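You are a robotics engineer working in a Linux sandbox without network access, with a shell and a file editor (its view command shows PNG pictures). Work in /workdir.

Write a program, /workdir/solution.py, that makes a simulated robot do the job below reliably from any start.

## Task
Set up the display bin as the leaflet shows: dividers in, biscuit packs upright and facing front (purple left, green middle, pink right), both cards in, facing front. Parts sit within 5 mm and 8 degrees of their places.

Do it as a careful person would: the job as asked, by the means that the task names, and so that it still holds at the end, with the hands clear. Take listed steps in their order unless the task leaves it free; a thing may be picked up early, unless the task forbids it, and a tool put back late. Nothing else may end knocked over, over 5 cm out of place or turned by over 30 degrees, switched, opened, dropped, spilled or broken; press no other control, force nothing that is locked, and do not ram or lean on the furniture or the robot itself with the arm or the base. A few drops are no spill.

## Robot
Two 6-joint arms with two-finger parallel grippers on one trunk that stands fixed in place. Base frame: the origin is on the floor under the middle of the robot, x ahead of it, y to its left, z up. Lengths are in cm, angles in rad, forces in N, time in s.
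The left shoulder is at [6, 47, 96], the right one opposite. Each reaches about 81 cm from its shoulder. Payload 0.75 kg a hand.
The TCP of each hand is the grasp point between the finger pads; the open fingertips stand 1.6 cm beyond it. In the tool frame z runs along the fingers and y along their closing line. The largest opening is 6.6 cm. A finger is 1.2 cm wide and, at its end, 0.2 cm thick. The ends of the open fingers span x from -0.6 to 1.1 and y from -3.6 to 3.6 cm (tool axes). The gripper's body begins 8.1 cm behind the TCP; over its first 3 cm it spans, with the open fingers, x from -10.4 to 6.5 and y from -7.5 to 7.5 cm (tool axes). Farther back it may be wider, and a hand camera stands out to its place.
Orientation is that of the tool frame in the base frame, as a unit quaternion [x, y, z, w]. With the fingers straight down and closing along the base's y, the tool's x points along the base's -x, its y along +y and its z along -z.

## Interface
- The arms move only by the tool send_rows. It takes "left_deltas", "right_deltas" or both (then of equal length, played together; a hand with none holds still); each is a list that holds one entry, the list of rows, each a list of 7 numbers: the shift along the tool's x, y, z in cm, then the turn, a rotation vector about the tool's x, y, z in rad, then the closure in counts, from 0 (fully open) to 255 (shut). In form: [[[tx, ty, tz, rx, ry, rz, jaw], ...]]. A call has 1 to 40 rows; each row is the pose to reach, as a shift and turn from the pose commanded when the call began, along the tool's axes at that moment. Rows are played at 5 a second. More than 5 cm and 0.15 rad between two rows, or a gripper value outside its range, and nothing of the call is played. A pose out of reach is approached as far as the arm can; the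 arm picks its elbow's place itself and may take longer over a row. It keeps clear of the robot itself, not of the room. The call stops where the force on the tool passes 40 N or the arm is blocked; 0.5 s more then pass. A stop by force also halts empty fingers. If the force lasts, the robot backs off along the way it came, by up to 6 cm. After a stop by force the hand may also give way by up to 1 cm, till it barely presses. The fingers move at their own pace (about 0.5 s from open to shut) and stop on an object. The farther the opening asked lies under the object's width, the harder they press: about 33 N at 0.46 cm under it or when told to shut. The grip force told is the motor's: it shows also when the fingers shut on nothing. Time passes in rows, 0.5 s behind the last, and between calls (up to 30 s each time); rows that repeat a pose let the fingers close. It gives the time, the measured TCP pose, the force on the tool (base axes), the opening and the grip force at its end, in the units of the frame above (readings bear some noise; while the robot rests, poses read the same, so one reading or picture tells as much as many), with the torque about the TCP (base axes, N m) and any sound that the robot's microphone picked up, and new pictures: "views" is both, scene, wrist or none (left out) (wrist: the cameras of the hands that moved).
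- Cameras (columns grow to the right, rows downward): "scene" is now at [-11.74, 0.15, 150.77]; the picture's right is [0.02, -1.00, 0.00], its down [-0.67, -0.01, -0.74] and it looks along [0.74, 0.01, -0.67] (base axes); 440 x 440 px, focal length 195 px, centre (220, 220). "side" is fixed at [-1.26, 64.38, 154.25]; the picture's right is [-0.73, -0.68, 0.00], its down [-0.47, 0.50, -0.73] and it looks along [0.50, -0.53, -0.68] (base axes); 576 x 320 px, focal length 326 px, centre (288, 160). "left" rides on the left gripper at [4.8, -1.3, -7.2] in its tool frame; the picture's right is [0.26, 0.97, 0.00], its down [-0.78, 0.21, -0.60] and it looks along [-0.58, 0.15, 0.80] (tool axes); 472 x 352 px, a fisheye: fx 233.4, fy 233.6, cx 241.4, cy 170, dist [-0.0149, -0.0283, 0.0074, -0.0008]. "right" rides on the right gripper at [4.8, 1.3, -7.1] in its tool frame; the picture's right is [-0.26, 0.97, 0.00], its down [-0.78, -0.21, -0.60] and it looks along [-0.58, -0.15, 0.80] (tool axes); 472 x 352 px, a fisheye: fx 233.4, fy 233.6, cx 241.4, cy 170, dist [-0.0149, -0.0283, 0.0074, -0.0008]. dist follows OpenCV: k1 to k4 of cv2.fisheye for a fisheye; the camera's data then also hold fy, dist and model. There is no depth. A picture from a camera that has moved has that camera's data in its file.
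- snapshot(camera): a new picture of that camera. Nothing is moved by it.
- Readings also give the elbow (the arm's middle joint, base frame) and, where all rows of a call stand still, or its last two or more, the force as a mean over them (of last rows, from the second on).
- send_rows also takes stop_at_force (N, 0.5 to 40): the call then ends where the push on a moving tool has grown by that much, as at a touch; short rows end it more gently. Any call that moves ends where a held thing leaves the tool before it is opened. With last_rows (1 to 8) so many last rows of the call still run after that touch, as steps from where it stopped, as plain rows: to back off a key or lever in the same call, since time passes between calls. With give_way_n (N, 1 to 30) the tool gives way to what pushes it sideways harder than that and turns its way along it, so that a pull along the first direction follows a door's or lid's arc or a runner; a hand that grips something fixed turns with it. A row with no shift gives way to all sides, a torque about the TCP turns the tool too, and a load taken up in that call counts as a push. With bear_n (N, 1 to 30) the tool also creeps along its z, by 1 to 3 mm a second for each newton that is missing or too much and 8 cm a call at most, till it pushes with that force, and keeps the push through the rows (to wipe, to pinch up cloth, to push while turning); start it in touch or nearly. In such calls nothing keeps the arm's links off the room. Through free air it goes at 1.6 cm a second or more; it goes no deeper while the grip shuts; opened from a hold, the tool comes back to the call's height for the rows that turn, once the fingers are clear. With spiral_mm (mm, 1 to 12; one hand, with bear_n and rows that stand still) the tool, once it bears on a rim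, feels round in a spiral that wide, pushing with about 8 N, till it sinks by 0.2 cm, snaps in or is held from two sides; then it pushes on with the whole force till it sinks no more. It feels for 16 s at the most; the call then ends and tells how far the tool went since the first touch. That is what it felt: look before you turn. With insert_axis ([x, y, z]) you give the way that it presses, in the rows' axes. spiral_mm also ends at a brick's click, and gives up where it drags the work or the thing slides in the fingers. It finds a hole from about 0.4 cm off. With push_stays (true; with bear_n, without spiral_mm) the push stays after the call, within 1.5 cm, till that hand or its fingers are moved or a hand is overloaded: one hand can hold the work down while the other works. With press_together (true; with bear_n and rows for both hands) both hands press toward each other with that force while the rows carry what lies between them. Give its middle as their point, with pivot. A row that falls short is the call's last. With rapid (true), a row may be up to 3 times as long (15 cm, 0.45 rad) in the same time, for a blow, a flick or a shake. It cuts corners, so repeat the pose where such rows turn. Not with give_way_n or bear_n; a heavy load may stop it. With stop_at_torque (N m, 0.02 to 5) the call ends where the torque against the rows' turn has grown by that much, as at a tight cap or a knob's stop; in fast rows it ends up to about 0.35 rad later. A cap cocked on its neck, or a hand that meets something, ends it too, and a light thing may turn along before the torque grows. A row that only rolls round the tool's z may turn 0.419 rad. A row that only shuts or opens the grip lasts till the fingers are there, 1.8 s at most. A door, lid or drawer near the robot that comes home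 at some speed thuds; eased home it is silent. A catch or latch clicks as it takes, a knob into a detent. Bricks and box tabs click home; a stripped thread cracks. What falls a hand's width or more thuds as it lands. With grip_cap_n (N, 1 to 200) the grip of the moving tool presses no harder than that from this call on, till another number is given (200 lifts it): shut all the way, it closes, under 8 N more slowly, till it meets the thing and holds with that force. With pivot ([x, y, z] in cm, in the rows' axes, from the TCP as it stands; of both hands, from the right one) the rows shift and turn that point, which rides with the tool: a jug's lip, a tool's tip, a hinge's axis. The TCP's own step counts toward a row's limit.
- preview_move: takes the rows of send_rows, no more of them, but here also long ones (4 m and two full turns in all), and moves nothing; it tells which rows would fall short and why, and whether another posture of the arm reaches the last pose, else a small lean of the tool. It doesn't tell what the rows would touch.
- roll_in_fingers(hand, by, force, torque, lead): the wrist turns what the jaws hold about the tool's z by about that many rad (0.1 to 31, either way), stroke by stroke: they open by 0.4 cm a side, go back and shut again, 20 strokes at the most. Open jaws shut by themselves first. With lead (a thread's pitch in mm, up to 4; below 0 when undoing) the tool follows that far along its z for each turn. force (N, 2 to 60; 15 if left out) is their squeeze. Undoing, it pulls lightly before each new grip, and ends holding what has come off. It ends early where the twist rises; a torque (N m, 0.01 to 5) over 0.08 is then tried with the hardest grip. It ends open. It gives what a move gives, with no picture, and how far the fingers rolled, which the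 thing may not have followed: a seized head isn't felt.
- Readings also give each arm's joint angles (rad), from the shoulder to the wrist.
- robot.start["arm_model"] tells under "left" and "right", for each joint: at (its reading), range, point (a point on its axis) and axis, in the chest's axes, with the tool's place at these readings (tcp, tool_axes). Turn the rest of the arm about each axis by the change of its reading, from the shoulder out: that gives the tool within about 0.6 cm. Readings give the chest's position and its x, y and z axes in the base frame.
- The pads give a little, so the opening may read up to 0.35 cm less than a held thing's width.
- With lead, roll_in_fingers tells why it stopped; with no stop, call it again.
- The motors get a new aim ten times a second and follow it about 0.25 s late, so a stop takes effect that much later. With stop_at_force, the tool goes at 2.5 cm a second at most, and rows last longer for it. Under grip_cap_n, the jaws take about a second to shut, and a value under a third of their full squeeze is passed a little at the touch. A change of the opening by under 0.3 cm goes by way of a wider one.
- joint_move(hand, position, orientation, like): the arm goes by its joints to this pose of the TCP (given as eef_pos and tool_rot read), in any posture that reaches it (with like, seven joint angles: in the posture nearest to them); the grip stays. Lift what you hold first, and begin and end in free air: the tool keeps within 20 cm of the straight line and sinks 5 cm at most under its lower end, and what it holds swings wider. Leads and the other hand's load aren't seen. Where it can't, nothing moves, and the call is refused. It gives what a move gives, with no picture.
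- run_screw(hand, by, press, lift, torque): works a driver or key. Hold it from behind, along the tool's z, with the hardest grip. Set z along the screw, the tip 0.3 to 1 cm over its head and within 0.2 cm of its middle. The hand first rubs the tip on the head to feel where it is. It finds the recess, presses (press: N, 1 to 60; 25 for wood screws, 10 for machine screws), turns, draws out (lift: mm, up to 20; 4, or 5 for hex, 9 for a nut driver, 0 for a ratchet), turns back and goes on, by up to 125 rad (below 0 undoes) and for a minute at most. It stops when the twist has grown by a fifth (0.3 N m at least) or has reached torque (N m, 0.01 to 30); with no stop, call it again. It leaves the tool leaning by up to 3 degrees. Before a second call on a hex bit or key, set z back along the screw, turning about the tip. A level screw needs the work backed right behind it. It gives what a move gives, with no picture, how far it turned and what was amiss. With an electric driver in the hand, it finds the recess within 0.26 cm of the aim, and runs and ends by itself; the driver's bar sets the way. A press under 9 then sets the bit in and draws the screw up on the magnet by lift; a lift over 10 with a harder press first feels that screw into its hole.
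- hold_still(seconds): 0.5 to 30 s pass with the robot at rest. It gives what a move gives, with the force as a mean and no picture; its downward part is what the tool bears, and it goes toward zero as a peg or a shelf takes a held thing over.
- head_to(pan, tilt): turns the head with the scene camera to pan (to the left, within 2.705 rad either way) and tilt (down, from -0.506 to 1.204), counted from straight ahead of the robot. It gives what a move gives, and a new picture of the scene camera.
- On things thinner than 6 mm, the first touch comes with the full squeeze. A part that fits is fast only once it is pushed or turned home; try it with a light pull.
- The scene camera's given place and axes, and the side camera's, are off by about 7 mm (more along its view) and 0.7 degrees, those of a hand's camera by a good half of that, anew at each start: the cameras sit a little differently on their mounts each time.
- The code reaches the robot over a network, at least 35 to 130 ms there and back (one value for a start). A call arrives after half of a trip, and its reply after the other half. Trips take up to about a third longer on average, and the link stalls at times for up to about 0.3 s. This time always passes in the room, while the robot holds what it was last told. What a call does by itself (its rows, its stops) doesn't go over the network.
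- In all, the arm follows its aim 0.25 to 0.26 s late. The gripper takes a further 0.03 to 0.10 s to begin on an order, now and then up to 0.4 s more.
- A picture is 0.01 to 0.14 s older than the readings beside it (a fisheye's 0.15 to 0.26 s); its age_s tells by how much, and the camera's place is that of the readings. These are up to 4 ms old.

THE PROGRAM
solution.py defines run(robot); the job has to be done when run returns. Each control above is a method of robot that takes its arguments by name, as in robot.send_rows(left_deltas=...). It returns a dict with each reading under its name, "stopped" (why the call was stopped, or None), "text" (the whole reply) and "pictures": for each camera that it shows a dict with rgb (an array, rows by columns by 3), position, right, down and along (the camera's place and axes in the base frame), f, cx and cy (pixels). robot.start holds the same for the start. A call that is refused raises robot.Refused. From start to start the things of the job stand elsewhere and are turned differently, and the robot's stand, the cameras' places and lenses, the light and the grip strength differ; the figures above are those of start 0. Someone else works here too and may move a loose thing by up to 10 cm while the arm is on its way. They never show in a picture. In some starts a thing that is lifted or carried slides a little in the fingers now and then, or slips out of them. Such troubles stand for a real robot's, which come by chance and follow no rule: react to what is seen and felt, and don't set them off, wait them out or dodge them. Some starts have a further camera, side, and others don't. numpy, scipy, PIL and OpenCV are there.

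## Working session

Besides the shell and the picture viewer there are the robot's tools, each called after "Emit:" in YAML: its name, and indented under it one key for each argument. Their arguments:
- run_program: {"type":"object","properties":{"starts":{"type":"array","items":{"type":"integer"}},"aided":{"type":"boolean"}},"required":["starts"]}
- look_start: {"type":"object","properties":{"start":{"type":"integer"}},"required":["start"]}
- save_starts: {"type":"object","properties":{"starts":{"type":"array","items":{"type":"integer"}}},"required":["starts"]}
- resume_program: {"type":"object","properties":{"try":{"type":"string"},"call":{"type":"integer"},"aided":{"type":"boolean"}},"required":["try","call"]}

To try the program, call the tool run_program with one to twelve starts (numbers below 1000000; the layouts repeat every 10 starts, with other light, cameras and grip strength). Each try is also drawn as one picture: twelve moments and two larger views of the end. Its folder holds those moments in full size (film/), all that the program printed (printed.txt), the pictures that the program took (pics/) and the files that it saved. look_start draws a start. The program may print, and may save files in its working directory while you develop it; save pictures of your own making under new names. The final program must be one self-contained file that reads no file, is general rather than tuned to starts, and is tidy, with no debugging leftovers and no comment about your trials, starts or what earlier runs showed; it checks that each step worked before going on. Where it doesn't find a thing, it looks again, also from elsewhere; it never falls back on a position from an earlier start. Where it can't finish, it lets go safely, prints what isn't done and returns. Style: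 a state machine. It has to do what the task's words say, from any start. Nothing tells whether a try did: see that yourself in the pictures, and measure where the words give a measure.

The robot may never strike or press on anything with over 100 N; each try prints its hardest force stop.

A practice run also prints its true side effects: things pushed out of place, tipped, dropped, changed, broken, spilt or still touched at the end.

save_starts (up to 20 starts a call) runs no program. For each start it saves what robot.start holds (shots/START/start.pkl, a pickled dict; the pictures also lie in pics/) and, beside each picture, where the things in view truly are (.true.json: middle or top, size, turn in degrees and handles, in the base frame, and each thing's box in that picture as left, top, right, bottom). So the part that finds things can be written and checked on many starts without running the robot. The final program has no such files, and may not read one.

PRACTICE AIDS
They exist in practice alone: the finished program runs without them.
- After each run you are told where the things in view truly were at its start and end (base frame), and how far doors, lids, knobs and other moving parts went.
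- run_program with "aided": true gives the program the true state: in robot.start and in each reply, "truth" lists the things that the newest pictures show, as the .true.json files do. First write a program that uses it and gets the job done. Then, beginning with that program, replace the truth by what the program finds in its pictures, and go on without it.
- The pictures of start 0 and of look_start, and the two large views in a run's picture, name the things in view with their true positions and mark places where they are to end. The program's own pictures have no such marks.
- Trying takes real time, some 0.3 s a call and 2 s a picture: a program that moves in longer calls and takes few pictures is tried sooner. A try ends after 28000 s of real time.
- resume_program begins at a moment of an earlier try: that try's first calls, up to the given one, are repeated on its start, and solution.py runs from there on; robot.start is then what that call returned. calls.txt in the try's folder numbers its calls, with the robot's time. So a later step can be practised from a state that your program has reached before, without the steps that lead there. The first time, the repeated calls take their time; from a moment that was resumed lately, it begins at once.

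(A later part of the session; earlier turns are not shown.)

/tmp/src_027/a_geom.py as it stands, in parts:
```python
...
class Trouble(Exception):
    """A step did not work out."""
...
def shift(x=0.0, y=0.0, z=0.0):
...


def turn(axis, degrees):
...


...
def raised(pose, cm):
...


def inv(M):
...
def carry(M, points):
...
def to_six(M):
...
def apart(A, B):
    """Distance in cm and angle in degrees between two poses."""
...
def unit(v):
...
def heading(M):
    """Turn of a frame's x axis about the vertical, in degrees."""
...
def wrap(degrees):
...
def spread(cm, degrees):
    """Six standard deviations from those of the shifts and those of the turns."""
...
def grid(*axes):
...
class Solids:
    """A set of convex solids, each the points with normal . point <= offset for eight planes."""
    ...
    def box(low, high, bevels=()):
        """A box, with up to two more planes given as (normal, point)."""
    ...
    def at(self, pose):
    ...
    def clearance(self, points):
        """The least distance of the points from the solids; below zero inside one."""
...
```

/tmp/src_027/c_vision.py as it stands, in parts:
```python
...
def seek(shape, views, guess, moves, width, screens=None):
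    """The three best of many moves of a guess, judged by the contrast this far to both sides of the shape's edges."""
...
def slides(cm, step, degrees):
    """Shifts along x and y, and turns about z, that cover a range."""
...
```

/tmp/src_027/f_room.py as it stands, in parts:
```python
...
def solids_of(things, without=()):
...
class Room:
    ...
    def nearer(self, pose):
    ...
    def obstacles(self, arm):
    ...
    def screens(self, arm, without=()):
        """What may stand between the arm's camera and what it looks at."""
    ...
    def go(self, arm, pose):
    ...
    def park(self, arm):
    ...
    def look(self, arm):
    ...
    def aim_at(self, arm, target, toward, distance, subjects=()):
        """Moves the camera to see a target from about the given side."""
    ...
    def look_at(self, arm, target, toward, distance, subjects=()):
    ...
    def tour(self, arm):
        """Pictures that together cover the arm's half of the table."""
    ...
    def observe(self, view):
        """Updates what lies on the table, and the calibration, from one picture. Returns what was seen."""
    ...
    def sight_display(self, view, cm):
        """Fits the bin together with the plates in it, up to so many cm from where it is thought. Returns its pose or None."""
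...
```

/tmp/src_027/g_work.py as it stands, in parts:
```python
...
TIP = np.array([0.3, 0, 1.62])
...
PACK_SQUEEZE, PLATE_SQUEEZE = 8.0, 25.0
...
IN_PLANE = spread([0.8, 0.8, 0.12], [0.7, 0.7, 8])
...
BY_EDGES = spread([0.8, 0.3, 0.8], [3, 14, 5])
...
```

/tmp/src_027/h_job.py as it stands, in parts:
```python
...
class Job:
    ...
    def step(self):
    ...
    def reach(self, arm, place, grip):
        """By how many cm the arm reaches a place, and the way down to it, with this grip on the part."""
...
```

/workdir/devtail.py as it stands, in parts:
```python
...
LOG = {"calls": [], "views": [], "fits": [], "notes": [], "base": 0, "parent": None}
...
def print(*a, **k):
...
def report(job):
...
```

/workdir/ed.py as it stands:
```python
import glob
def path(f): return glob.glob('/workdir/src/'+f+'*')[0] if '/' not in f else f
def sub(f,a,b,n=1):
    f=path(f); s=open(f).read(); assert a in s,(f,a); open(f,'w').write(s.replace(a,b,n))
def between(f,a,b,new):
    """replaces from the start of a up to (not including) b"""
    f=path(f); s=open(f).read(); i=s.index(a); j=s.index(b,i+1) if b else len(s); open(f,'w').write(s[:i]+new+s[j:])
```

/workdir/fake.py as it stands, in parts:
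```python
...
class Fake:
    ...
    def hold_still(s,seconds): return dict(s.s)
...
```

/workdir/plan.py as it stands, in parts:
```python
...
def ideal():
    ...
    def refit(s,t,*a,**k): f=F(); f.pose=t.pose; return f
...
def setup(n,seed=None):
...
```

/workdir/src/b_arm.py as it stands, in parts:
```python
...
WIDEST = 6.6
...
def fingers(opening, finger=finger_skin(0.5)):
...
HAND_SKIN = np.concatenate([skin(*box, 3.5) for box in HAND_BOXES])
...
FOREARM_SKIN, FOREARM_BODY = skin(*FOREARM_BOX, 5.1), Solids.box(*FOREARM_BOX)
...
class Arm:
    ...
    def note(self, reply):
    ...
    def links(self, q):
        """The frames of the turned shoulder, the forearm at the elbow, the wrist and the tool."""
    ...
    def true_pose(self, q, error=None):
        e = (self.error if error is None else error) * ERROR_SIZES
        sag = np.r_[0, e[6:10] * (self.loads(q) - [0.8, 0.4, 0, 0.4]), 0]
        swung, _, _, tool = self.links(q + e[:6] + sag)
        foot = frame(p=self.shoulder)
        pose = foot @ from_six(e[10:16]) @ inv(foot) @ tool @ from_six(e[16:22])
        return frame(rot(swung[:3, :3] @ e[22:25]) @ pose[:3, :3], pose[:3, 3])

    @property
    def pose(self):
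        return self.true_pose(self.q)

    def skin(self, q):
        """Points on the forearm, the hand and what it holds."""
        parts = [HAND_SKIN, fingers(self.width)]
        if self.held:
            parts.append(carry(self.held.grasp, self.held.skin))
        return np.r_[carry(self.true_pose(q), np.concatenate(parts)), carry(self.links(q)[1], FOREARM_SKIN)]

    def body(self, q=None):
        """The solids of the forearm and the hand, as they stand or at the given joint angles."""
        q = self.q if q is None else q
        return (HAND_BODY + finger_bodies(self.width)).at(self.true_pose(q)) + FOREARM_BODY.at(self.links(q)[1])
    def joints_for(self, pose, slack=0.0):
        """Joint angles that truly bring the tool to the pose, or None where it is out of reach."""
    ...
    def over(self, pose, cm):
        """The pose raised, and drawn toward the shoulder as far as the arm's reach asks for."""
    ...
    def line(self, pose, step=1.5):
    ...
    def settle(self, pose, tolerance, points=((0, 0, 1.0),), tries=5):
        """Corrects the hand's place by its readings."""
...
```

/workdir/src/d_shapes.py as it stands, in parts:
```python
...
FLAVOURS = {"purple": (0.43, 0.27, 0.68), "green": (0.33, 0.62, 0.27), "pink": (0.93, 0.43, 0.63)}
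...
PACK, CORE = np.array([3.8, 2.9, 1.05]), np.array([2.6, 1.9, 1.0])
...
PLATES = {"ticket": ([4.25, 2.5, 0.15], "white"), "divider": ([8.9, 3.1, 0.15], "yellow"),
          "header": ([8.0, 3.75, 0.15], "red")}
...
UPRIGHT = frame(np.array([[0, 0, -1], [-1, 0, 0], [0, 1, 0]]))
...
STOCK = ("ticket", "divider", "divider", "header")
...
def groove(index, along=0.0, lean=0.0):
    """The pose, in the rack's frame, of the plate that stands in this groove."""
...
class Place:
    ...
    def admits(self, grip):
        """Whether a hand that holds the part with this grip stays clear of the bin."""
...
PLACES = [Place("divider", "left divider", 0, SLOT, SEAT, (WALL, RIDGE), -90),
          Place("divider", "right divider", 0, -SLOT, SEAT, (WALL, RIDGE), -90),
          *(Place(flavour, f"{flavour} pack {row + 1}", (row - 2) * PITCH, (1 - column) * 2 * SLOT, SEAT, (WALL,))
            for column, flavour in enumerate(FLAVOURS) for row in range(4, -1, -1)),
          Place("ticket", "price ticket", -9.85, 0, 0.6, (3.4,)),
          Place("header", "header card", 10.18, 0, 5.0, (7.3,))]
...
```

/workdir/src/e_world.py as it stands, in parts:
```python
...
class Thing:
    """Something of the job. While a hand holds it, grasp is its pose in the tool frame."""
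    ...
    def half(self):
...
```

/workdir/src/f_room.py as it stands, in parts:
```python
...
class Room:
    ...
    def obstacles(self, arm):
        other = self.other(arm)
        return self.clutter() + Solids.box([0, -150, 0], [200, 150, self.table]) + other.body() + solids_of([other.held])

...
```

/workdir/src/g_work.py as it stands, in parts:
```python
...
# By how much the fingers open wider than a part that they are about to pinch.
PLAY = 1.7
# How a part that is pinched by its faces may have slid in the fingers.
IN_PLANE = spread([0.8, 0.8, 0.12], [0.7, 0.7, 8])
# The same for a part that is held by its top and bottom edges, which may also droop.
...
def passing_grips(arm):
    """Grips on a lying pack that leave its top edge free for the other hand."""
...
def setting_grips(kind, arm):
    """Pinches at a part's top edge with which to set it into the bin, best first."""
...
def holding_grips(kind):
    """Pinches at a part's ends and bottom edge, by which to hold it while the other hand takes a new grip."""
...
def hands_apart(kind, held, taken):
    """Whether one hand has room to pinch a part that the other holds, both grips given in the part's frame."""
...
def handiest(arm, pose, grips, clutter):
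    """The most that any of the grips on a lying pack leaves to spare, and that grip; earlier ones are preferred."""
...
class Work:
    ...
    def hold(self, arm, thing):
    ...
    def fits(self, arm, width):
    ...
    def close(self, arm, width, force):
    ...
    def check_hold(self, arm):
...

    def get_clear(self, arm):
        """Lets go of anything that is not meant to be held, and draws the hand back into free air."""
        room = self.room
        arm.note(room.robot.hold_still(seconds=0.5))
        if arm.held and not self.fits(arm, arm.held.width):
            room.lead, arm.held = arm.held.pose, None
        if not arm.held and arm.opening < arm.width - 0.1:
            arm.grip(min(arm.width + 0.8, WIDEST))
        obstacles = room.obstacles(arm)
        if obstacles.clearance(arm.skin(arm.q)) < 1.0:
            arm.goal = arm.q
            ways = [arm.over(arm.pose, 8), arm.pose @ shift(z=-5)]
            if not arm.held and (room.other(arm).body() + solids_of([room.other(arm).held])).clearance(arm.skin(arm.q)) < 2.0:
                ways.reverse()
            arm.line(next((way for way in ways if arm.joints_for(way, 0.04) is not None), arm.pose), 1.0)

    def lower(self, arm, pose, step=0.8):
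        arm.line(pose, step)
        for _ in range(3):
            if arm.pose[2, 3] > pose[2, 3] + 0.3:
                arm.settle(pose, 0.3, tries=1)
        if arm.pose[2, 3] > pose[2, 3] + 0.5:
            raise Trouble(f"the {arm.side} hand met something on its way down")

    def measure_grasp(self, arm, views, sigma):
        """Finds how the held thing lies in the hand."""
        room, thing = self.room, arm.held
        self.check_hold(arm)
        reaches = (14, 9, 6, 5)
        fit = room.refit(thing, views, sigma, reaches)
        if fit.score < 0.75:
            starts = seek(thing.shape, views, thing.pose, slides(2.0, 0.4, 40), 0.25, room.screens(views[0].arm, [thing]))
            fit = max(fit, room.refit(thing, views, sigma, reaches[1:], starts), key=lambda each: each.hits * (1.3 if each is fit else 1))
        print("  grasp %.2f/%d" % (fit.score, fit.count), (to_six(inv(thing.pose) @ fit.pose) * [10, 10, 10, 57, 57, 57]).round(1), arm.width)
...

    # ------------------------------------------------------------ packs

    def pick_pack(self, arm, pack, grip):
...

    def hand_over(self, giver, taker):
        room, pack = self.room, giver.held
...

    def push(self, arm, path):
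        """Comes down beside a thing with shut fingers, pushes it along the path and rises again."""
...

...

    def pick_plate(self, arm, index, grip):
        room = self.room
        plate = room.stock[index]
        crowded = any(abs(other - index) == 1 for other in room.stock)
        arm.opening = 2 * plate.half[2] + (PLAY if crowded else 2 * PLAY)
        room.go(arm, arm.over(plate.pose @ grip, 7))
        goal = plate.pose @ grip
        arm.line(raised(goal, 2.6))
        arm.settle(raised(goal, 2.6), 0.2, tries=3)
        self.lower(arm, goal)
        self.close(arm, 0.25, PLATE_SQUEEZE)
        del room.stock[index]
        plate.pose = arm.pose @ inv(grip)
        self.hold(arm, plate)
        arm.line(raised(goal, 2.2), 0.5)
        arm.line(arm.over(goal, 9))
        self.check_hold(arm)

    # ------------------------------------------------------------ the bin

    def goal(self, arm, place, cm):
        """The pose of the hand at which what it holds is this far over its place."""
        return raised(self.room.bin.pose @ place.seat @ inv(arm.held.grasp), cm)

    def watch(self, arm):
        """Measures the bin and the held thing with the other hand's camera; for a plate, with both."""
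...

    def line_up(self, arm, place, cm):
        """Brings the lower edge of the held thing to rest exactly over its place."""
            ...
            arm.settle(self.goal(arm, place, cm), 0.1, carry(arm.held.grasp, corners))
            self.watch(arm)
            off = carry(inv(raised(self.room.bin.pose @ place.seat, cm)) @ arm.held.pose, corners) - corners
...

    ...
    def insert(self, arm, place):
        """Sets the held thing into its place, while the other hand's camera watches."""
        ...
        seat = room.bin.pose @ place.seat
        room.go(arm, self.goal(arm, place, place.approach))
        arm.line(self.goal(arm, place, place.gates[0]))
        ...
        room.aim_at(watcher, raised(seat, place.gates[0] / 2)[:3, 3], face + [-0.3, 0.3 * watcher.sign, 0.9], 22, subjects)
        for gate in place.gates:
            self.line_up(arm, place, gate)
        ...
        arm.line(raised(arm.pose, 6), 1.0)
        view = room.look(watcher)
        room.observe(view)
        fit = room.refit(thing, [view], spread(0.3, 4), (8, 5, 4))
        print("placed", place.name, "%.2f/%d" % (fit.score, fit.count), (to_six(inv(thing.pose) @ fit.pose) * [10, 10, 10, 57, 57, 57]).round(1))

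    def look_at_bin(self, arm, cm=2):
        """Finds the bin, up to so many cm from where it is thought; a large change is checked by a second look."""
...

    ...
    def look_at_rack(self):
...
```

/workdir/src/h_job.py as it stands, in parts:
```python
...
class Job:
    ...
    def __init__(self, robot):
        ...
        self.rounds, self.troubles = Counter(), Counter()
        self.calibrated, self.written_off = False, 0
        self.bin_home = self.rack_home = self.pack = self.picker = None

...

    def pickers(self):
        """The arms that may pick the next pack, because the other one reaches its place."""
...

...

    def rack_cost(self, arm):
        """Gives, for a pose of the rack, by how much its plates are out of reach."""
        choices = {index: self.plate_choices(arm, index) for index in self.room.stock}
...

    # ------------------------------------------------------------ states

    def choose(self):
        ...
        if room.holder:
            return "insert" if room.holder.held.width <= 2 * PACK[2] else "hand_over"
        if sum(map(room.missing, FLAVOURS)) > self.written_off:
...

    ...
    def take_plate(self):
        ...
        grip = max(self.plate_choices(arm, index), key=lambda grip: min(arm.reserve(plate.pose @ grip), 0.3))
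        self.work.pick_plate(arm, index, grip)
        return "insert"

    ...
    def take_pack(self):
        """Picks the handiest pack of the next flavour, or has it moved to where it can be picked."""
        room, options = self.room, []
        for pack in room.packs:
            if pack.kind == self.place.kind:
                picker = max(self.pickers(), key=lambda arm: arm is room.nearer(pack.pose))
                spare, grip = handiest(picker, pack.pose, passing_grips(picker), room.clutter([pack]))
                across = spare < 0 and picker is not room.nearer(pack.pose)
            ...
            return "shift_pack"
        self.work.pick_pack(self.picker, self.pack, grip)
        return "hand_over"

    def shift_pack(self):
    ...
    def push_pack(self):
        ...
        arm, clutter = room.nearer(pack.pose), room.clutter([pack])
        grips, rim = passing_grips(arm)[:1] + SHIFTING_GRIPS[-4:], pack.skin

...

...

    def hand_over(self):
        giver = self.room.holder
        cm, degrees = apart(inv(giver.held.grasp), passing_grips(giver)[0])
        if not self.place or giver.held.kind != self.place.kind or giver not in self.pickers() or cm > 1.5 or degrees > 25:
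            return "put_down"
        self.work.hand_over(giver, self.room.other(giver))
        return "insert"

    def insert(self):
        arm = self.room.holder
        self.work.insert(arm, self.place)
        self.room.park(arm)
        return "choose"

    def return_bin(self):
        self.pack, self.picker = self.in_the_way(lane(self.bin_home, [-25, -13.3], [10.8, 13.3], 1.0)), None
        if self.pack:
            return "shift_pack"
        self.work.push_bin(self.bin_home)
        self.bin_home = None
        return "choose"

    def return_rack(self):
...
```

```bash
cd /workdir; python - <<'E'
from ed import *
between('g','    def get_clear(self, arm):','    def lower(','''    def get_clear(self, arm):
        """Lets go of anything that is not meant to be held, and draws the hand back into free air."""
        room, other = self.room, self.room.other(arm)
        arm.note(room.robot.hold_still(seconds=0.5))
        if arm.held and not self.fits(arm, arm.held.width):
            room.lead, arm.held = arm.held.pose, None
        if not arm.held and arm.opening < arm.width - 0.1:
            arm.grip(min(arm.width + 0.8, WIDEST))
        if room.obstacles(arm).clearance(arm.skin(arm.q)) < 1.0:
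            arm.goal = arm.q
            ways = [arm.over(arm.pose, 8), arm.pose @ shift(z=-5)]
            if not arm.held and (other.body() + solids_of([other.held])).clearance(arm.skin(arm.q)) < 2.0:
                ways.reverse()
            arm.line(next((way for way in ways if arm.joints_for(way, 0.04) is not None), arm.pose), 1.0)
        if other.held:
            room.park(arm)

''')
sub('g','''            starts = seek(thing.shape, views, thing.pose, slides(2.0, 0.4, 40), 0.25, room.screens(views[0].arm, [thing]))
''','''            pivot = shift(*carry(inv(thing.grasp), TIP)[:2])
            swings = pivot @ slides(1.6, 0.4, 60) @ inv(pivot)
            starts = seek(thing.shape, views, thing.pose, swings, 0.25, room.screens(views[0].arm, [thing]))
''')
sub('g','''    # ------------------------------------------------------------ packs
''','''    def face_of(self, pose, watcher):
        """The side from which a watcher sees the face, or the back, of a part at this pose."""
        return pose[:3, 2] * np.sign(pose[:3, 2] @ [-1, watcher.sign, 0.5]) + [-0.3, 0.3 * watcher.sign, 0.9]

    def inspect(self, arm):
        """Measures the grasp with the hand's own camera where that faces the part, and else with the other hand's."""
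        room, thing, watcher = self.room, arm.held, self.room.other(arm)
        self.check_hold(arm)
        if thing.by_edges:
            self.measure_grasp(arm, [room.look(arm)], BY_EDGES)
        else:
            view = room.look_at(watcher, thing.pose[:3, 3], self.face_of(thing.pose, watcher), 24, [(thing, IN_PLANE)])
            self.measure_grasp(arm, [view], IN_PLANE)

    # ------------------------------------------------------------ from hand to hand

    def passes(self, giver, grips):
        """Those of the grips with which the other hand can take the held part, each with a pose to do it in."""
        taker, kind, held = self.room.other(giver), giver.held.kind, inv(giver.held.grasp)
        fixed = self.room.clutter() + self.room.top

        def reserve(arm, pose):
            return min(arm.reserve(pose), arm.reserve(pose @ shift(z=-6)), 8)

        def clear(arm, q, other, at):
            return (fixed + FOREARM_BODY.at(other.links(at)[1])).clearance(arm.skin(q)) > 1.5

        for grip in filter(lambda grip: hands_apart(kind, held, grip), grips):
            for poses in (MEETINGS[:1], MEETINGS[1:]):
                poses = [pose for pose in poses if reserve(giver, pose @ held) > 2 and reserve(taker, pose @ grip) > 2]
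                for pose in sorted(poses, key=lambda pose: -min(reserve(giver, pose @ held), reserve(taker, pose @ grip)))[:20]:
                    mine, theirs = giver.joints_for(pose @ held), [taker.joints_for(pose @ grip @ shift(z=cm)) for cm in (0, -6)]
                    if all(q is not None and mine is not None and clear(giver, mine, taker, q) and clear(taker, q, giver, mine)
                           for q in theirs):
                        yield grip, pose
                        break

    def hand_over(self, giver, grip, meeting):
        """Brings the held part round the bin to the meeting, where the other hand takes it with the given grip."""
        room, thing, taker = self.room, giver.held, self.room.other(giver)
        aside = shift(y=np.clip(thing.pose[1, 3], -22, 22)) @ meeting @ inv(thing.grasp)
        if thing.pose[0, 3] > meeting[0, 3] + 5 and giver.reserve(aside) > 1:
            room.go(giver, aside)
        room.go(giver, meeting @ inv(thing.grasp))
        self.inspect(giver)
        if not hands_apart(thing.kind, inv(thing.grasp), grip):
            raise Trouble(f"the {thing.kind} part has slid in the fingers")
        goal, faced = thing.pose @ grip, thing.by_edges
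        taker.opening = 2 * thing.half[2] + PLAY
        room.go(taker, goal @ shift(z=-6))
        taker.line(goal, 1.0)
        self.close(taker, 2 * thing.half[2], PACK_SQUEEZE if thing.kind in FLAVOURS else PLATE_SQUEEZE)
        self.hold(taker, thing)
        giver.held = None
        giver.grip(min(giver.width + PLAY, WIDEST))
        giver.line(giver.pose @ shift(z=-5))
        if faced:
            self.measure_grasp(taker, [room.look(giver)], spread(0.5, 5))

    # ------------------------------------------------------------ packs
''')
between('g','    def hand_over(self, giver, taker):','    def push(self','''    def let_go(self, arm):
        """Stands a pinched part on the freest spot of the table and opens the fingers."""
        room, thing, clutter = self.room, arm.held, self.room.clutter()
        down = turn("y", 180)
        height = room.table + 0.1 - carry(down @ thing.grasp, thing.skin)[:, 2].min()
        spots = [shift(x, y * arm.sign, height) @ down for x, y in grid(range(28, 52, 3), range(20, 50, 3))]
        spot = max(spots, key=lambda spot: min(arm.reserve(spot), clutter.clearance(carry(spot @ thing.grasp, thing.skin))))
        room.go(arm, raised(spot, 5))
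        arm.line(spot, 0.8)
        arm.grip(WIDEST)
        room.lead, arm.held = thing.pose, None
        arm.line(raised(spot, 8))

''')
between('g','    def watch(self, arm):','    def line_up(','''    def watch(self, arm, place):
        """Measures the bin and the held thing with the other hand's camera; for a plate, with both."""
        room = self.room
        views = [room.look(each) for each in [room.other(arm)] + [arm] * (arm.held.kind in PLATES)]
        if not sum(room.bin in room.observe(view) for view in views):
            pose = room.sight_display(views[0], 0)
            if pose is None or apart(pose, room.bin.pose)[0] > 0.7:
                room.bin_in_doubt = True
                raise Trouble("the bin is not where it was")
        self.measure_grasp(arm, views[:1], IN_PLANE)
        self.check_grip(arm, place)

    def check_grip(self, arm, place):
        if not place.admits(inv(arm.held.grasp)) or arm.reserve(self.goal(arm, place, 0)) < -1.0:
            raise Trouble(f"the {place.name} has slid too far in the fingers")

''')
s=open(path('g')).read().replace('self.watch(arm)','self.watch(arm, place)'); open(path('g'),'w').write(s)
between('g','        room.go(arm, self.goal(arm, place, place.approach))','        for gate in place.gates:','''        if thing.kind in PLATES:
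            room.go(arm, arm.over(self.goal(arm, place, place.approach), 5))
            self.inspect(arm)
            self.check_grip(arm, place)
        room.go(arm, self.goal(arm, place, place.approach))
        arm.line(self.goal(arm, place, place.gates[0]))
        self.check_hold(arm)
        subjects = [(thing, IN_PLANE), (Thing(thing.kind, seat), IN_PLANE / 3), (room.bin, spread(0.05, 0.2))]
        room.aim_at(watcher, raised(seat, place.gates[0] / 2)[:3, 3], self.face_of(seat, watcher), 22, subjects)
''')
between('g','        view = room.look(watcher)\n        room.observe(view)\n        fit = room.refit(thing, [view], spread(0.3, 4)','    def look_at_bin','''        self.check_seat(arm, place)

    def check_seat(self, arm, place):
        """Looks at the part that a hand has just set in, and takes it out again if it does not sit in its place."""
        room, thing = self.room, self.room.placed[place]
        view = room.look(room.other(arm))
        room.observe(view)
        fit = room.refit(thing, [view], spread(0.3, 4), (8, 5, 4))
        if fit.score < 0.5:
            starts = seek(thing.shape, [view], raised(thing.pose, 1.5), slides(2.0, 0.4, 30), 0.25, room.screens(view.arm, [thing]))
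            fit = room.refit(thing, [view], spread(0.5, 6), (8, 5, 4), starts)
        cm, degrees = apart(thing.pose, fit.pose)
        print("placed", place.name, "%.2f/%d" % (fit.score, fit.count), (to_six(inv(thing.pose) @ fit.pose) * [10, 10, 10, 57, 57, 57]).round(1))
        if fit.score > 0.65 and (cm > 0.5 or degrees > 6):
            goal, width = fit.pose @ inv(thing.grasp), thing.width
            arm.line(raised(goal, 3))
            self.lower(arm, goal)
            self.close(arm, width, PACK_SQUEEZE if thing.kind in FLAVOURS else PLATE_SQUEEZE)
            thing.pose = fit.pose
            self.hold(arm, room.placed.pop(place))
            raise Trouble(f"the {place.name} did not sit in its place")

''')
sub('f','''    @property
    def holder(self):''','''    @property
    def top(self):
        """The table as a solid."""
        return Solids.box([0, -150, 0], [200, 150, self.table])

    @property
    def holder(self):''')
sub('f','self.clutter() + Solids.box([0, -150, 0], [200, 150, self.table]) + other','self.clutter() + self.top + other')
between('h','    def pickers(self):','    # ------------------------------------------------------------ states','''    def least_reach(self, place):
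        """The reach to ask for at a place: less than usual where no grip of either arm has that much."""
        return min(0.5, max(self.reach(arm, place, grip) for arm in self.room.arms for grip in setting_grips(place.kind, arm)) - 0.3)

    def choices(self, arm, place):
        """The grips with which an arm can set a part into its place."""
        least = self.least_reach(place)
        return [grip for grip in setting_grips(place.kind, arm) if self.reach(arm, place, grip) > least]

    def ready(self, arm):
        """Whether an arm holds the next part in a way that lets it set it in."""
        place, grip = self.place, inv(arm.held.grasp)
        return (place is not None and arm.held.kind == place.kind and place.admits(grip)
                and self.reach(arm, place, grip) > self.least_reach(place) - 1.2)

    def plate_choices(self, arm, index):
        """The grips on a plate in the rack that also serve at its place in the bin, or all where none does."""
        kind = STOCK[index]
        place = self.place if kind == self.place.kind else [place for place in PLACES if place.kind == kind][STOCK[:index].count(kind)]
        return self.choices(arm, place) or setting_grips(kind, arm)

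    def rack_cost(self, arm):
        """Gives, for a pose of the rack, by how much its plates are out of reach when they lean away."""
        choices = {index: self.plate_choices(arm, index) for index in self.room.stock}
        return lambda pose: max(1.0 - min(1.0, max(arm.reserve(pose @ groove(index, lean=7) @ grip) for grip in grips))
                                for index, grips in choices.items())

''')
sub('h','return "insert" if room.holder.held.width <= 2 * PACK[2] else "hand_over"','return "insert" if self.ready(room.holder) else "hand_over"')
sub('h','''        self.work.pick_plate(arm, index, grip)
        return "insert"''','''        self.work.pick_plate(arm, index, grip)
        return "choose"''')
sub('h','''        room, options = self.room, []
        for pack in room.packs:
            if pack.kind == self.place.kind:
                picker = max(self.pickers(), key''','''        room, options = self.room, []
        pickers = [room.other(arm) for arm in room.arms if self.choices(arm, self.place)]
        for pack in room.packs:
            if pack.kind == self.place.kind:
                picker = max(pickers, key''')
between('h','    def hand_over(self):','    def insert(self):','''    def hand_over(self):
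        """Passes the held part to the other hand: with a grip that can set it in, or else with one that leads to such a grip."""
        giver, grips = self.room.holder, []
        thing, taker = giver.held, self.room.other(giver)
        lay_down = thing.by_edges and thing.kind in FLAVOURS
        if self.place and thing.kind == self.place.kind:
            grips, own = self.choices(taker, self.place), self.choices(giver, self.place)
            if not lay_down:
                grips += sorted(holding_grips(thing.kind), key=lambda grip: not any(hands_apart(thing.kind, grip, each) for each in own))
        options = list(itertools.islice(self.work.passes(giver, grips), self.failed_passes + 1))
        if not options:
            return "put_down" if lay_down else "let_go"
        self.failed_passes += 1
        self.work.hand_over(giver, *options[-1])
        self.failed_passes = 0
        return "choose"

    def let_go(self):
        self.work.let_go(self.room.holder)
        return "choose"

''')
sub('h','self.calibrated, self.written_off = False, 0','self.calibrated, self.written_off, self.failed_passes = False, 0, 0')
sub('h','''        self.work.pick_pack(self.picker, self.pack, grip)
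        return "hand_over"''','''        self.work.pick_pack(self.picker, self.pack, grip)
        self.failed_passes = 0
        return "choose"''')
sub('h','SHIFTING_GRIPS[-4:]','SHIFTING_GRIPS[-6:]')
E
grep -n "pickers\|taking_grip\|plate_grips\|MEETING\b" src/*; (python plan.py 0 1 2 3 4 > /tmp/p1 2>&1 & python plan.py 5 6 7 8 9 > /tmp/p2 2>&1; wait); cat /tmp/p1 /tmp/p2
```

```text
src/h_job.py:222:        pickers = [room.other(arm) for arm in room.arms if self.choices(arm, self.place)]
src/h_job.py:225:                picker = max(pickers, key=lambda arm: arm is room.nearer(pack.pose))
0 undone [] {'shift_pack': 7, 'push_pack': 2, 'pull_rack': 4, 'return_rack': 3, 'recover': 0} 36s slowest [('insert', 3.7), ('push_pack', 2.4)]
1 undone [] {'shift_pack': 4, 'push_pack': 2, 'pull_rack': 2, 'return_rack': 1, 'recover': 0} 26s slowest [('push_pack', 2.2), ('insert', 1.4)]
2 undone [] {'shift_pack': 5, 'push_pack': 2, 'pull_rack': 6, 'return_rack': 4, 'recover': 0} 32s slowest [('insert', 2.6), ('push_pack', 2.2)]
3 undone [] {'shift_pack': 7, 'push_pack': 3, 'pull_rack': 3, 'return_rack': 2, 'recover': 0} 31s slowest [('insert', 2.3), ('push_pack', 2.0)]
4 undone [] {'shift_pack': 6, 'push_pack': 2, 'pull_rack': 4, 'return_rack': 3, 'recover': 0} 30s slowest [('insert', 2.3), ('push_pack', 2.2)]
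5 undone [] {'shift_pack': 8, 'push_pack': 2, 'pull_rack': 5, 'return_rack': 2, 'recover': 0} 36s slowest [('insert', 3.4), ('push_pack', 2.2)]
6 undone [] {'shift_pack': 5, 'push_pack': 2, 'pull_rack': 6, 'return_rack': 5, 'recover': 0} 33s slowest [('insert', 2.5), ('push_pack', 2.3)]
7 undone [] {'shift_pack': 5, 'push_pack': 1, 'pull_rack': 4, 'return_rack': 3, 'recover': 0} 30s slowest [('insert', 2.4), ('push_pack', 2.2)]
8 undone [] {'shift_pack': 4, 'push_pack': 2, 'pull_rack': 1, 'return_rack': 3, 'recover': 0} 24s slowest [('push_pack', 2.1), ('insert', 1.3)]
9 undone [] {'shift_pack': 5, 'push_pack': 2, 'pull_rack': 4, 'return_rack': 3, 'recover': 0} 30s slowest [('insert', 3.1), ('push_pack', 2.1)]
```

```bash
cd /workdir; python - <<'E'
from ed import *
between('g','    def pick_plate(self, arm, index, grip):','    # ------------------------------------------------------------ the bin','''    def pick_plate(self, arm, index, grip):
        """Comes down over a plate however it leans in its groove, tips it toward the robot, and draws it out."""
        room = self.room
        plate = room.stock[index]
        tipped = room.rack.pose @ groove(index, (inv(room.rack.pose) @ plate.pose)[1, 3], TIPPED)
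        goal = tipped @ grip
        over = shift(*(carry(plate.pose @ grip, TIP) - carry(goal, TIP))[:2]) @ goal
        crowded = any(abs(other - index) == 1 for other in room.stock)
        arm.opening = 2 * plate.half[2] + (PLAY if crowded else 2 * PLAY)
        room.go(arm, arm.over(over, 7))
        arm.line(raised(over, 2.6))
        arm.settle(raised(over, 2.6), 0.2, tries=3)
        self.lower(arm, over)
        arm.opening = 2 * plate.half[2] + 0.6
        arm.line(goal, 0.3)
        self.close(arm, 0.25, PLATE_SQUEEZE)
        del room.stock[index]
        plate.pose = arm.pose @ inv(grip)
        self.hold(arm, plate)
        arm.line(raised(goal, 2.2), 0.5)
        arm.line(arm.over(goal, 9))
        self.check_hold(arm)

''')
sub('g','PLAY = 1.7','PLAY = 1.7\n# The lean, in degrees, that a plate is given in its groove to bring the hand nearer, and how far its top then comes.\nTIPPED, TIPPING = -4, 1.1')
sub('h','''are out of reach when they lean away."""''','''are out of reach."""''')
sub('h','arm.reserve(pose @ groove(index, lean=7) @ grip)','arm.reserve(pose @ shift(TIPPING) @ groove(index, lean=TIPPED) @ grip)')
sub('h','''        plate = room.stock[index]
        grip = max(self.plate_choices(arm, index), key=lambda grip: min(arm.reserve(plate.pose @ grip), 0.3))
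''','''        pose = room.rack.pose @ shift(TIPPING) @ groove(index, lean=TIPPED)
        grip = max(self.plate_choices(arm, index), key=lambda grip: min(arm.reserve(pose @ grip), 0.3))
''')
E
(python plan.py 0 1 2 3 4 > /tmp/p1 2>&1 & python plan.py 5 6 7 8 9 > /tmp/p2 2>&1; wait); cat /tmp/p1 /tmp/p2
```

```text
0 undone [] {'shift_pack': 7, 'push_pack': 2, 'pull_rack': 4, 'return_rack': 3, 'recover': 0} 34s slowest [('insert', 3.3), ('push_pack', 2.2)]
1 undone [] {'shift_pack': 4, 'push_pack': 2, 'pull_rack': 0, 'return_rack': 0, 'recover': 0} 24s slowest [('push_pack', 2.1), ('insert', 1.3)]
2 undone [] {'shift_pack': 4, 'push_pack': 2, 'pull_rack': 4, 'return_rack': 3, 'recover': 0} 27s slowest [('insert', 2.3), ('push_pack', 2.0)]
3 undone [] {'shift_pack': 5, 'push_pack': 3, 'pull_rack': 2, 'return_rack': 2, 'recover': 0} 32s slowest [('insert', 2.6), ('push_pack', 2.4)]
4 undone [] {'shift_pack': 5, 'push_pack': 2, 'pull_rack': 2, 'return_rack': 2, 'recover': 0} 32s slowest [('insert', 2.7), ('push_pack', 2.6)]
5 undone [] {'shift_pack': 7, 'push_pack': 1, 'pull_rack': 3, 'return_rack': 2, 'recover': 0} 31s slowest [('insert', 3.2), ('push_pack', 2.1)]
6 undone [] {'shift_pack': 4, 'push_pack': 2, 'pull_rack': 4, 'return_rack': 3, 'recover': 0} 29s slowest [('insert', 2.5), ('push_pack', 2.1)]
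7 undone [] {'shift_pack': 4, 'push_pack': 1, 'pull_rack': 1, 'return_rack': 2, 'recover': 0} 25s slowest [('insert', 2.3), ('push_pack', 2.0)]
8 undone [] {'shift_pack': 6, 'push_pack': 2, 'pull_rack': 4, 'return_rack': 3, 'recover': 0} 32s slowest [('push_pack', 2.4), ('insert', 1.5)]
9 undone [] {'shift_pack': 4, 'push_pack': 2, 'pull_rack': 2, 'return_rack': 2, 'recover': 0} 31s slowest [('insert', 3.3), ('push_pack', 2.3)]
```

```bash
cd /workdir; for f in runs/027_start2?; do echo $f pulls $(grep -c "pull_rack" $f/trace.txt) returns $(grep -c return_rack $f/trace.txt) shifts $(grep -c "== .*shift_pack" $f/trace.txt); done; cat > /tmp/t.py <<'E'
import sys; sys.path.insert(0,'/workdir')
from plan import *
ideal()
for n in (0,3,8):
    job=setup(n); room=job.room
    while job.state and not room.placed:
        s=job.state; job.step()
        if s=='pull_rack' and job.state=='choose':
            arm=room.right; P=room.rack.pose
            print(n,P[:2,3],'%.0f'%heading(P),'cost %.2f'%job.rack_cost(arm)(P),[round(max(arm.reserve(P@shift(TIPPING)@groove(i,lean=TIPPED)@x) for x in job.plate_choices(arm,i)),1) for i in room.stock])
E
python /tmp/t.py
```

```text
runs/027_start20 pulls 4 returns 3 shifts 20
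runs/027_start21 pulls 0 returns 0 shifts 5
runs/027_start22 pulls 36 returns 0 shifts 35
runs/027_start23 pulls 2 returns 0 shifts 4
runs/027_start24 pulls 5 returns 3 shifts 6
runs/027_start25 pulls 4 returns 2 shifts 10
runs/027_start26 pulls 8 returns 4 shifts 8
runs/027_start27 pulls 3 returns 2 shifts 5
runs/027_start28 pulls 4 returns 3 shifts 9
runs/027_start29 pulls 4 returns 0 shifts 7
0 [ 68.82 -34.27] -25 cost 2.22 [np.float64(7.2), np.float64(5.3), np.float64(2.6), np.float64(-1.2)]
0 [ 62.75 -34.35] -13 cost 0.00 [np.float64(10.9), np.float64(8.5), np.float64(5.5), np.float64(2.6)]
3 [ 65.11 -34.94] -14 cost 0.64 [np.float64(8.7), np.float64(6.3), np.float64(3.3), np.float64(0.4)]
3 [ 64.42 -35.02] -14 cost 0.03 [np.float64(9.3), np.float64(6.9), np.float64(3.9), np.float64(1.0)]
8 [ 68.48 -35.09] -26 cost 0.77 [np.float64(7.6), np.float64(5.8), np.float64(3.1), np.float64(0.2)]
8 [ 65.78 -34.94] -21 cost 0.00 [np.float64(9.4), np.float64(7.3), np.float64(4.4), np.float64(1.5)]
```

```bash
cd /workdir; cat exp_lib.py | head -40; grep "^==" runs/027_start21/trace.txt | head -12; cat > exp_mess.py <<'E'
def X_fetch(job, kind, pack=None):
    room, work = job.room, job.work
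    opts = []
    for p in ([pack] if pack else room.packs):
        if p.kind == kind and not getattr(p, "used", 0):
            arm = room.nearer(p.pose)
            spare, grip = handiest(arm, p.pose, passing_grips(arm), room.clutter([p]))
            opts.append((spare, p, arm, grip))
    spare, p, arm, grip = max(opts, key=lambda o: o[0])
    p.used = 1
    work.pick_pack(arm, p, grip)
    taker = room.other(arm)
    work.hand_over(arm, *next(work.passes(arm, setting_grips(kind, taker))))
    return taker


def X_plate(job, index):
    room = job.room
    job.work.look_at_rack()
    pose = room.rack.pose @ shift(TIPPING) @ groove(index, lean=TIPPED)
    job.work.pick_plate(room.right, index, max(setting_grips(STOCK[index], room.right), key=lambda g: min(room.right.reserve(pose @ g), 0.3)))
    return room.right


def X_back(job, arm):
    """pictures of the front (to measure) and of the back"""
    room, thing, w = job.room, arm.held, job.room.other(arm)
    room.park(w)
    for side in (1, -1):
        best = None
        for yaw, pitch in grid(range(-180, 180, 15), (-30, -15, 0, 15, 30)):
            P = shift(34, -8 * w.sign, 92) @ turn("z", yaw) @ turn("y", pitch) @ UPRIGHT
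            c = side * P[:3, 2] @ unit([-0.5, w.sign, 0.8])
            if arm.reserve(P @ inv(thing.grasp)) > 3 and (best is None or c > best[0]): best = c, P
        room.go(arm, best[1] @ inv(thing.grasp))
        for d in (18, 24)[:1 + (side < 0)]:
            v = room.look_at(w, thing.pose[:3, 3], side * thing.pose[:3, 2] + [0, 0, 0.1], d)
            if side > 0: job.work.measure_grasp(arm, [v], IN_PLANE)
            LOG.setdefault("backs", []).append((v.number, thing.kind, side, inv(v.pose) @ thing.pose))
        room.park(w)


def X_drop(job, arm, x, y, z, up, tilt=52, want=None):
    """lets a pinched thing fall from a slant; up = +1 face up"""
    room, thing = job.room, arm.held
    best = None
    for yaw, roll in grid(range(-180, 180, 15), range(-60, 61, 15)):
        P = shift(x, y, 0) @ turn("z", yaw) @ turn("x", 90 - up * (90 - tilt)) @ turn("z", roll)
        P = raised(P, room.table + z - carry(P, thing.skin)[:, 2].min())
        H = P @ inv(thing.grasp)
        r = min(arm.reserve(H), arm.reserve(raised(H, 6)), 4, (room.clutter() + room.top).clearance(carry(H, HAND_SKIN)))
        r -= 0.01 * abs(roll) + (0 if want is None else 0.02 * abs(wrap(yaw - want)))
        if best is None or r > best[0]: best = r, H
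    print("drop", thing.kind, x, y, "reserve %.1f" % best[0])
    room.go(arm, raised(best[1], 6))
    arm.line(best[1])
    arm.grip(WIDEST)
    arm.held = None
    arm.line(arm.pose @ shift(z=-4))
    arm.line(raised(arm.pose, 4))
    room.park(arm)


def X_tour(job):
    room = job.room
    for arm in room.arms:
        for v in room.tour(arm): pass
        room.park(arm)
E
cat exp_mess.py > exp_f.py; cat >> exp_f.py <<'E'


def experiment(job):
    room = job.room
    report(job)
    spots = []
    for kind in FLAVOURS:
        arm = X_fetch(job, kind)
        X_back(job, arm)
        job.work.let_go(arm)
        room.park(arm)
    for index, (x, y, up) in ((0, (28, -28, -1)), (1, (60, -8, 1)), (3, (46, -22, -1))):
        arm = X_plate(job, index)
        X_back(job, arm)
        X_drop(job, arm, x, y, 0.5, up)
    X_tour(job)
E
python build.py resume=027_start21:123 exp=exp_f.py; ls runs/027_start21/snaps | head
```

```text
def err(arm, pose):
    d = to_six(inv(pose) @ arm.pose); return "err %s mm %s deg F %s" % ((10 * (arm.pose - pose)[:3, 3]).round(1), np.degrees(d[3:]).round(1), arm.robot.last.get(arm.side + "_wrist_force"))
def leaning(point, degrees, tilt, corner=(0.75, 0, 1.62)):
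    return shift(*point) @ turn("z", degrees) @ turn("y", 180 - tilt) @ shift(*np.negative(corner))
def radial(arm, p): return np.degrees(np.arctan2(p[1] - arm.shoulder[1], p[0] - arm.shoulder[0]))
HOOK = (1.14, 0, -0.25)
def least_tilt(arm, point, degrees, corner, low=10):
    for tilt in range(low, 51, 2):
        G = leaning(point, degrees, tilt, corner)
        if all(arm.joints_for(raised(G, h), -0.02) is not None for h in (-0.5, 5)): return tilt
def stroke_path(arm, a, b, degrees, corner, low=10):
    ta, tb = least_tilt(arm, a, degrees, corner, low), least_tilt(arm, b, degrees, corner, low); print("tilts", ta, tb)
    n = int(np.linalg.norm(b - a) / 0.6) + 2
    return [leaning(a + (b - a) * s, degrees, ta + (tb - ta) * s, corner) for s in np.linspace(0, 1, n)]
== 0 choose t=0
== 0 calibrate t=0
== 32 survey t=40
== 103 choose t=156
== 103 shift_pack t=156
== 111 put_down t=169
== 119 choose t=185
== 119 shift_pack t=185
== 126 put_down t=196
== 132 choose t=208
== 132 pull_bin t=208
== 152 choose t=236
0000_calibrate.pkl
0000_choose.pkl
0032_survey.pkl
0103_choose.pkl
0103_shift_pack.pkl
0111_put_down.pkl
0119_choose.pkl
0119_shift_pack.pkl
0126_put_down.pkl
0132_choose.pklTraceback (most recent call last):
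  File "/workdir/build.py", line 8, in <module>
    r,c=opt['resume'].split(':'); res=sorted(glob.glob(f'/workdir/runs/{r}*/snaps/{int(c):04d}_*.pkl'))[-1]; print(res)
                                      ~~~~~~~~~~~~~~~~~~~~~~~~~~~~~~~~~~~~~~~~~~~~~~~~~~~~~~~~~~~~~~~~~^^^^
IndexError: list index out of range
```

```bash
cd /workdir; python build.py resume=027_start21:152 exp=exp_f.py
```

```text
/workdir/runs/027_start21/snaps/0152_take_plate.pkl
2563 lines
```

Emit:
resume_program:
  try: "027_start21"
  call: 152

```text
start 21: the program ran to its end; ended at 790 s after 267 calls; force stops 0; side effects: none; picture: runs/028_start21/film.png
truly, at the start (base frame, cm): bin divider middle [67.9, -32.4, 77.6], turned -123.0 degrees; bin divider middle [70.4, -34.1, 77.6], turned -123.0 degrees; price ticket middle [65.2, -30.7, 77.0], turned -123.0 degrees; header card middle [72.9, -35.7, 78.2], turned -123.0 degrees; blueberry biscuit pack middle [55.1, -47.0, 75.0], turned -82.0 degrees; blueberry biscuit pack middle [34.3, 18.8, 75.0], turned -81.0 degrees; blueberry biscuit pack middle [71.6, 33.0, 75.0], turned -87.0 degrees; blueberry biscuit pack middle [45.0, -34.0, 75.0], turned -91.0 degrees; blueberry biscuit pack middle [47.4, 20.5, 75.0], turned -112.0 degrees; matcha biscuit pack middle [52.6, -35.3, 75.0], turned -89.0 degrees; matcha biscuit pack middle [54.2, 33.6, 75.0], turned -107.0 degrees; matcha biscuit pack middle [36.6, -45.2, 75.0], turned -77.0 degrees; matcha biscuit pack middle [52.5, 45.2, 75.0], turned -88.0 degrees; matcha biscuit pack middle [62.2, 46.1, 75.0], turned -97.0 degrees; strawberry biscuit pack middle [37.1, 31.9, 75.0], turned -68.0 degrees; strawberry biscuit pack middle [33.7, -16.0, 75.0],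 turned -52.0 degrees
truly, at the end (base frame, cm): 
  table 74.03 offsets [array([-0.5, -0.1,  0.2,  1.4, -0.8,  0.6]), array([ 0.5,  0.1,  0.2, -1.5, -0.9, -4.4])]
   bin [41.86  0.54] 3.6
   rack [ 69.05 -33.11] -32.4
   15 packs: pu 71.7 32.9 -87 c2; pi 64.6 19.5 -115 c2; pi 37.2 31.8 -68 c2; gr 62.3 46.0 -97 c2; gr 54.3 33.6 -107 c2; gr 52.6 45.1 -88 c2; pi 38.9 46.9 -88 c2; pu 47.6 20.5 -112 c2; pi 55.0 -25.6 -92 c2; pu 45.2 -33.9 -91 c2; gr 52.8 -35.2 -89 c2; gr 36.8 -45.1 -77 c2; pu 55.3 -46.9 -82 c2; pi 32.9 -22.2 -180 c2; pu 29.1 22.1 180 c2
  grasp 1.00/33 [ 1.5 -1.2 -0.3  0.  -0.4  0.9] 5.74
  grasp 1.00/40 [-1.  -0.9 -1.1  0.1  1.  -0.3] 2.05
  grasp 1.00/54 [-0.7 -0.6 -0.3  0.  -0.   0. ] 2.05
  grasp 1.00/30 [ 1.4 -1.2 -2.7 -0.1  3.5  0.7] 5.74
  grasp 1.00/39 [-0.6 -1.3 -0.4 -0.1  0.7 -0.1] 2.05
  grasp 0.96/55 [-1.1 -0.5 -0.3  0.  -0.  -0.1] 2.05
  grasp 0.98/33 [ 0.3 -0.1  0.1  0.2 -0.3 -0.1] 5.74
  grasp 1.00/39 [ 0.5  0.4 -0.3 -0.1  0.8  0.1] 2.03
  grasp 0.98/54 [ 0.1 -0.1 -0.2 -0.  -0.  -0.1] 2.03
  rack 0.94/48 [ 1.1  1.4 -0.  -0.  -0.   0.3]
  plate 0 0.96/55 [-0.6 -0.3 -0.5 -3.7  0.2  0. ]
  plate 1 0.87/55 [-0.2 -0.1 -2.7 -5.3  0.  -0. ]
  plate 2 0.98/53 [-0.2 -0.  -2.5 -5.8  0.1 -0. ]
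  plate 3 0.81/42 [-7.1 -0.2 -3.1 -5.8 -0.1  0. ]
  grasp 0.96/53 [-0.5 -7.  -0.   0.  -0.   1.6] 0.17
drop ticket 28 -28 reserve 4.0
  rack 0.98/51 [-0.2  0.1 -0.2 -0.  -0.   0.1]
  plate 1 1.00/59 [-0.3 -0.1 -2.9 -4.5  0.1  0. ]
  plate 2 1.00/53 [-0.   0.7  0.7  3.3 -0.   0.1]
  plate 3 0.91/46 [ 0.5  0.8 -1.4 -2.5 -0.1  0.1]
  grasp 1.00/62 [-2.2  0.3  0.4 -0.   0.1 -0.2] 0.17
drop divider 60 -8 reserve 3.6
  rack 0.98/65 [-0.2 -0.6 -0.2 -0.   0.  -0.2]
  plate 2 1.00/66 [-0.2  0.8  0.8  3.2  0.2  0. ]
  plate 3 0.82/45 [-7.3 -0.3  0.5  0.9 -0.1 -0. ]
  grasp 0.98/65 [ 4.7  0.9  0.4  0.  -0.  -0.1] 0.17
drop header 46 -22 reserve 3.9
  table 74.03 offsets [array([-0.5, -0. ,  0.2,  1.4, -0.8,  0.5]), array([ 0.5,  0.1,  0.2, -1.5, -0.9, -4.4])]
   bin [41.87  0.54] 3.6
   rack [ 69.   -33.06] -32.4
   12 packs: pu 71.8 32.9 -87 c2; pi 64.6 19.5 -115 c2; gr 54.3 33.6 -107 c2; gr 52.6 45.1 -88 c2; pi 38.9 46.9 -88 c2; pi 55.0 -25.6 -92 c2; pu 45.2 -33.9 -91 c2; gr 52.8 -35.2 -89 c2; gr 36.8 -45.1 -77 c2; pu 55.3 -46.9 -82 c2; pi 32.9 -22.2 -180 c2; pu 29.1 22.1 180 c2
calls 419 pictures 46 robot time 789.7 real 298 cpu 10
```

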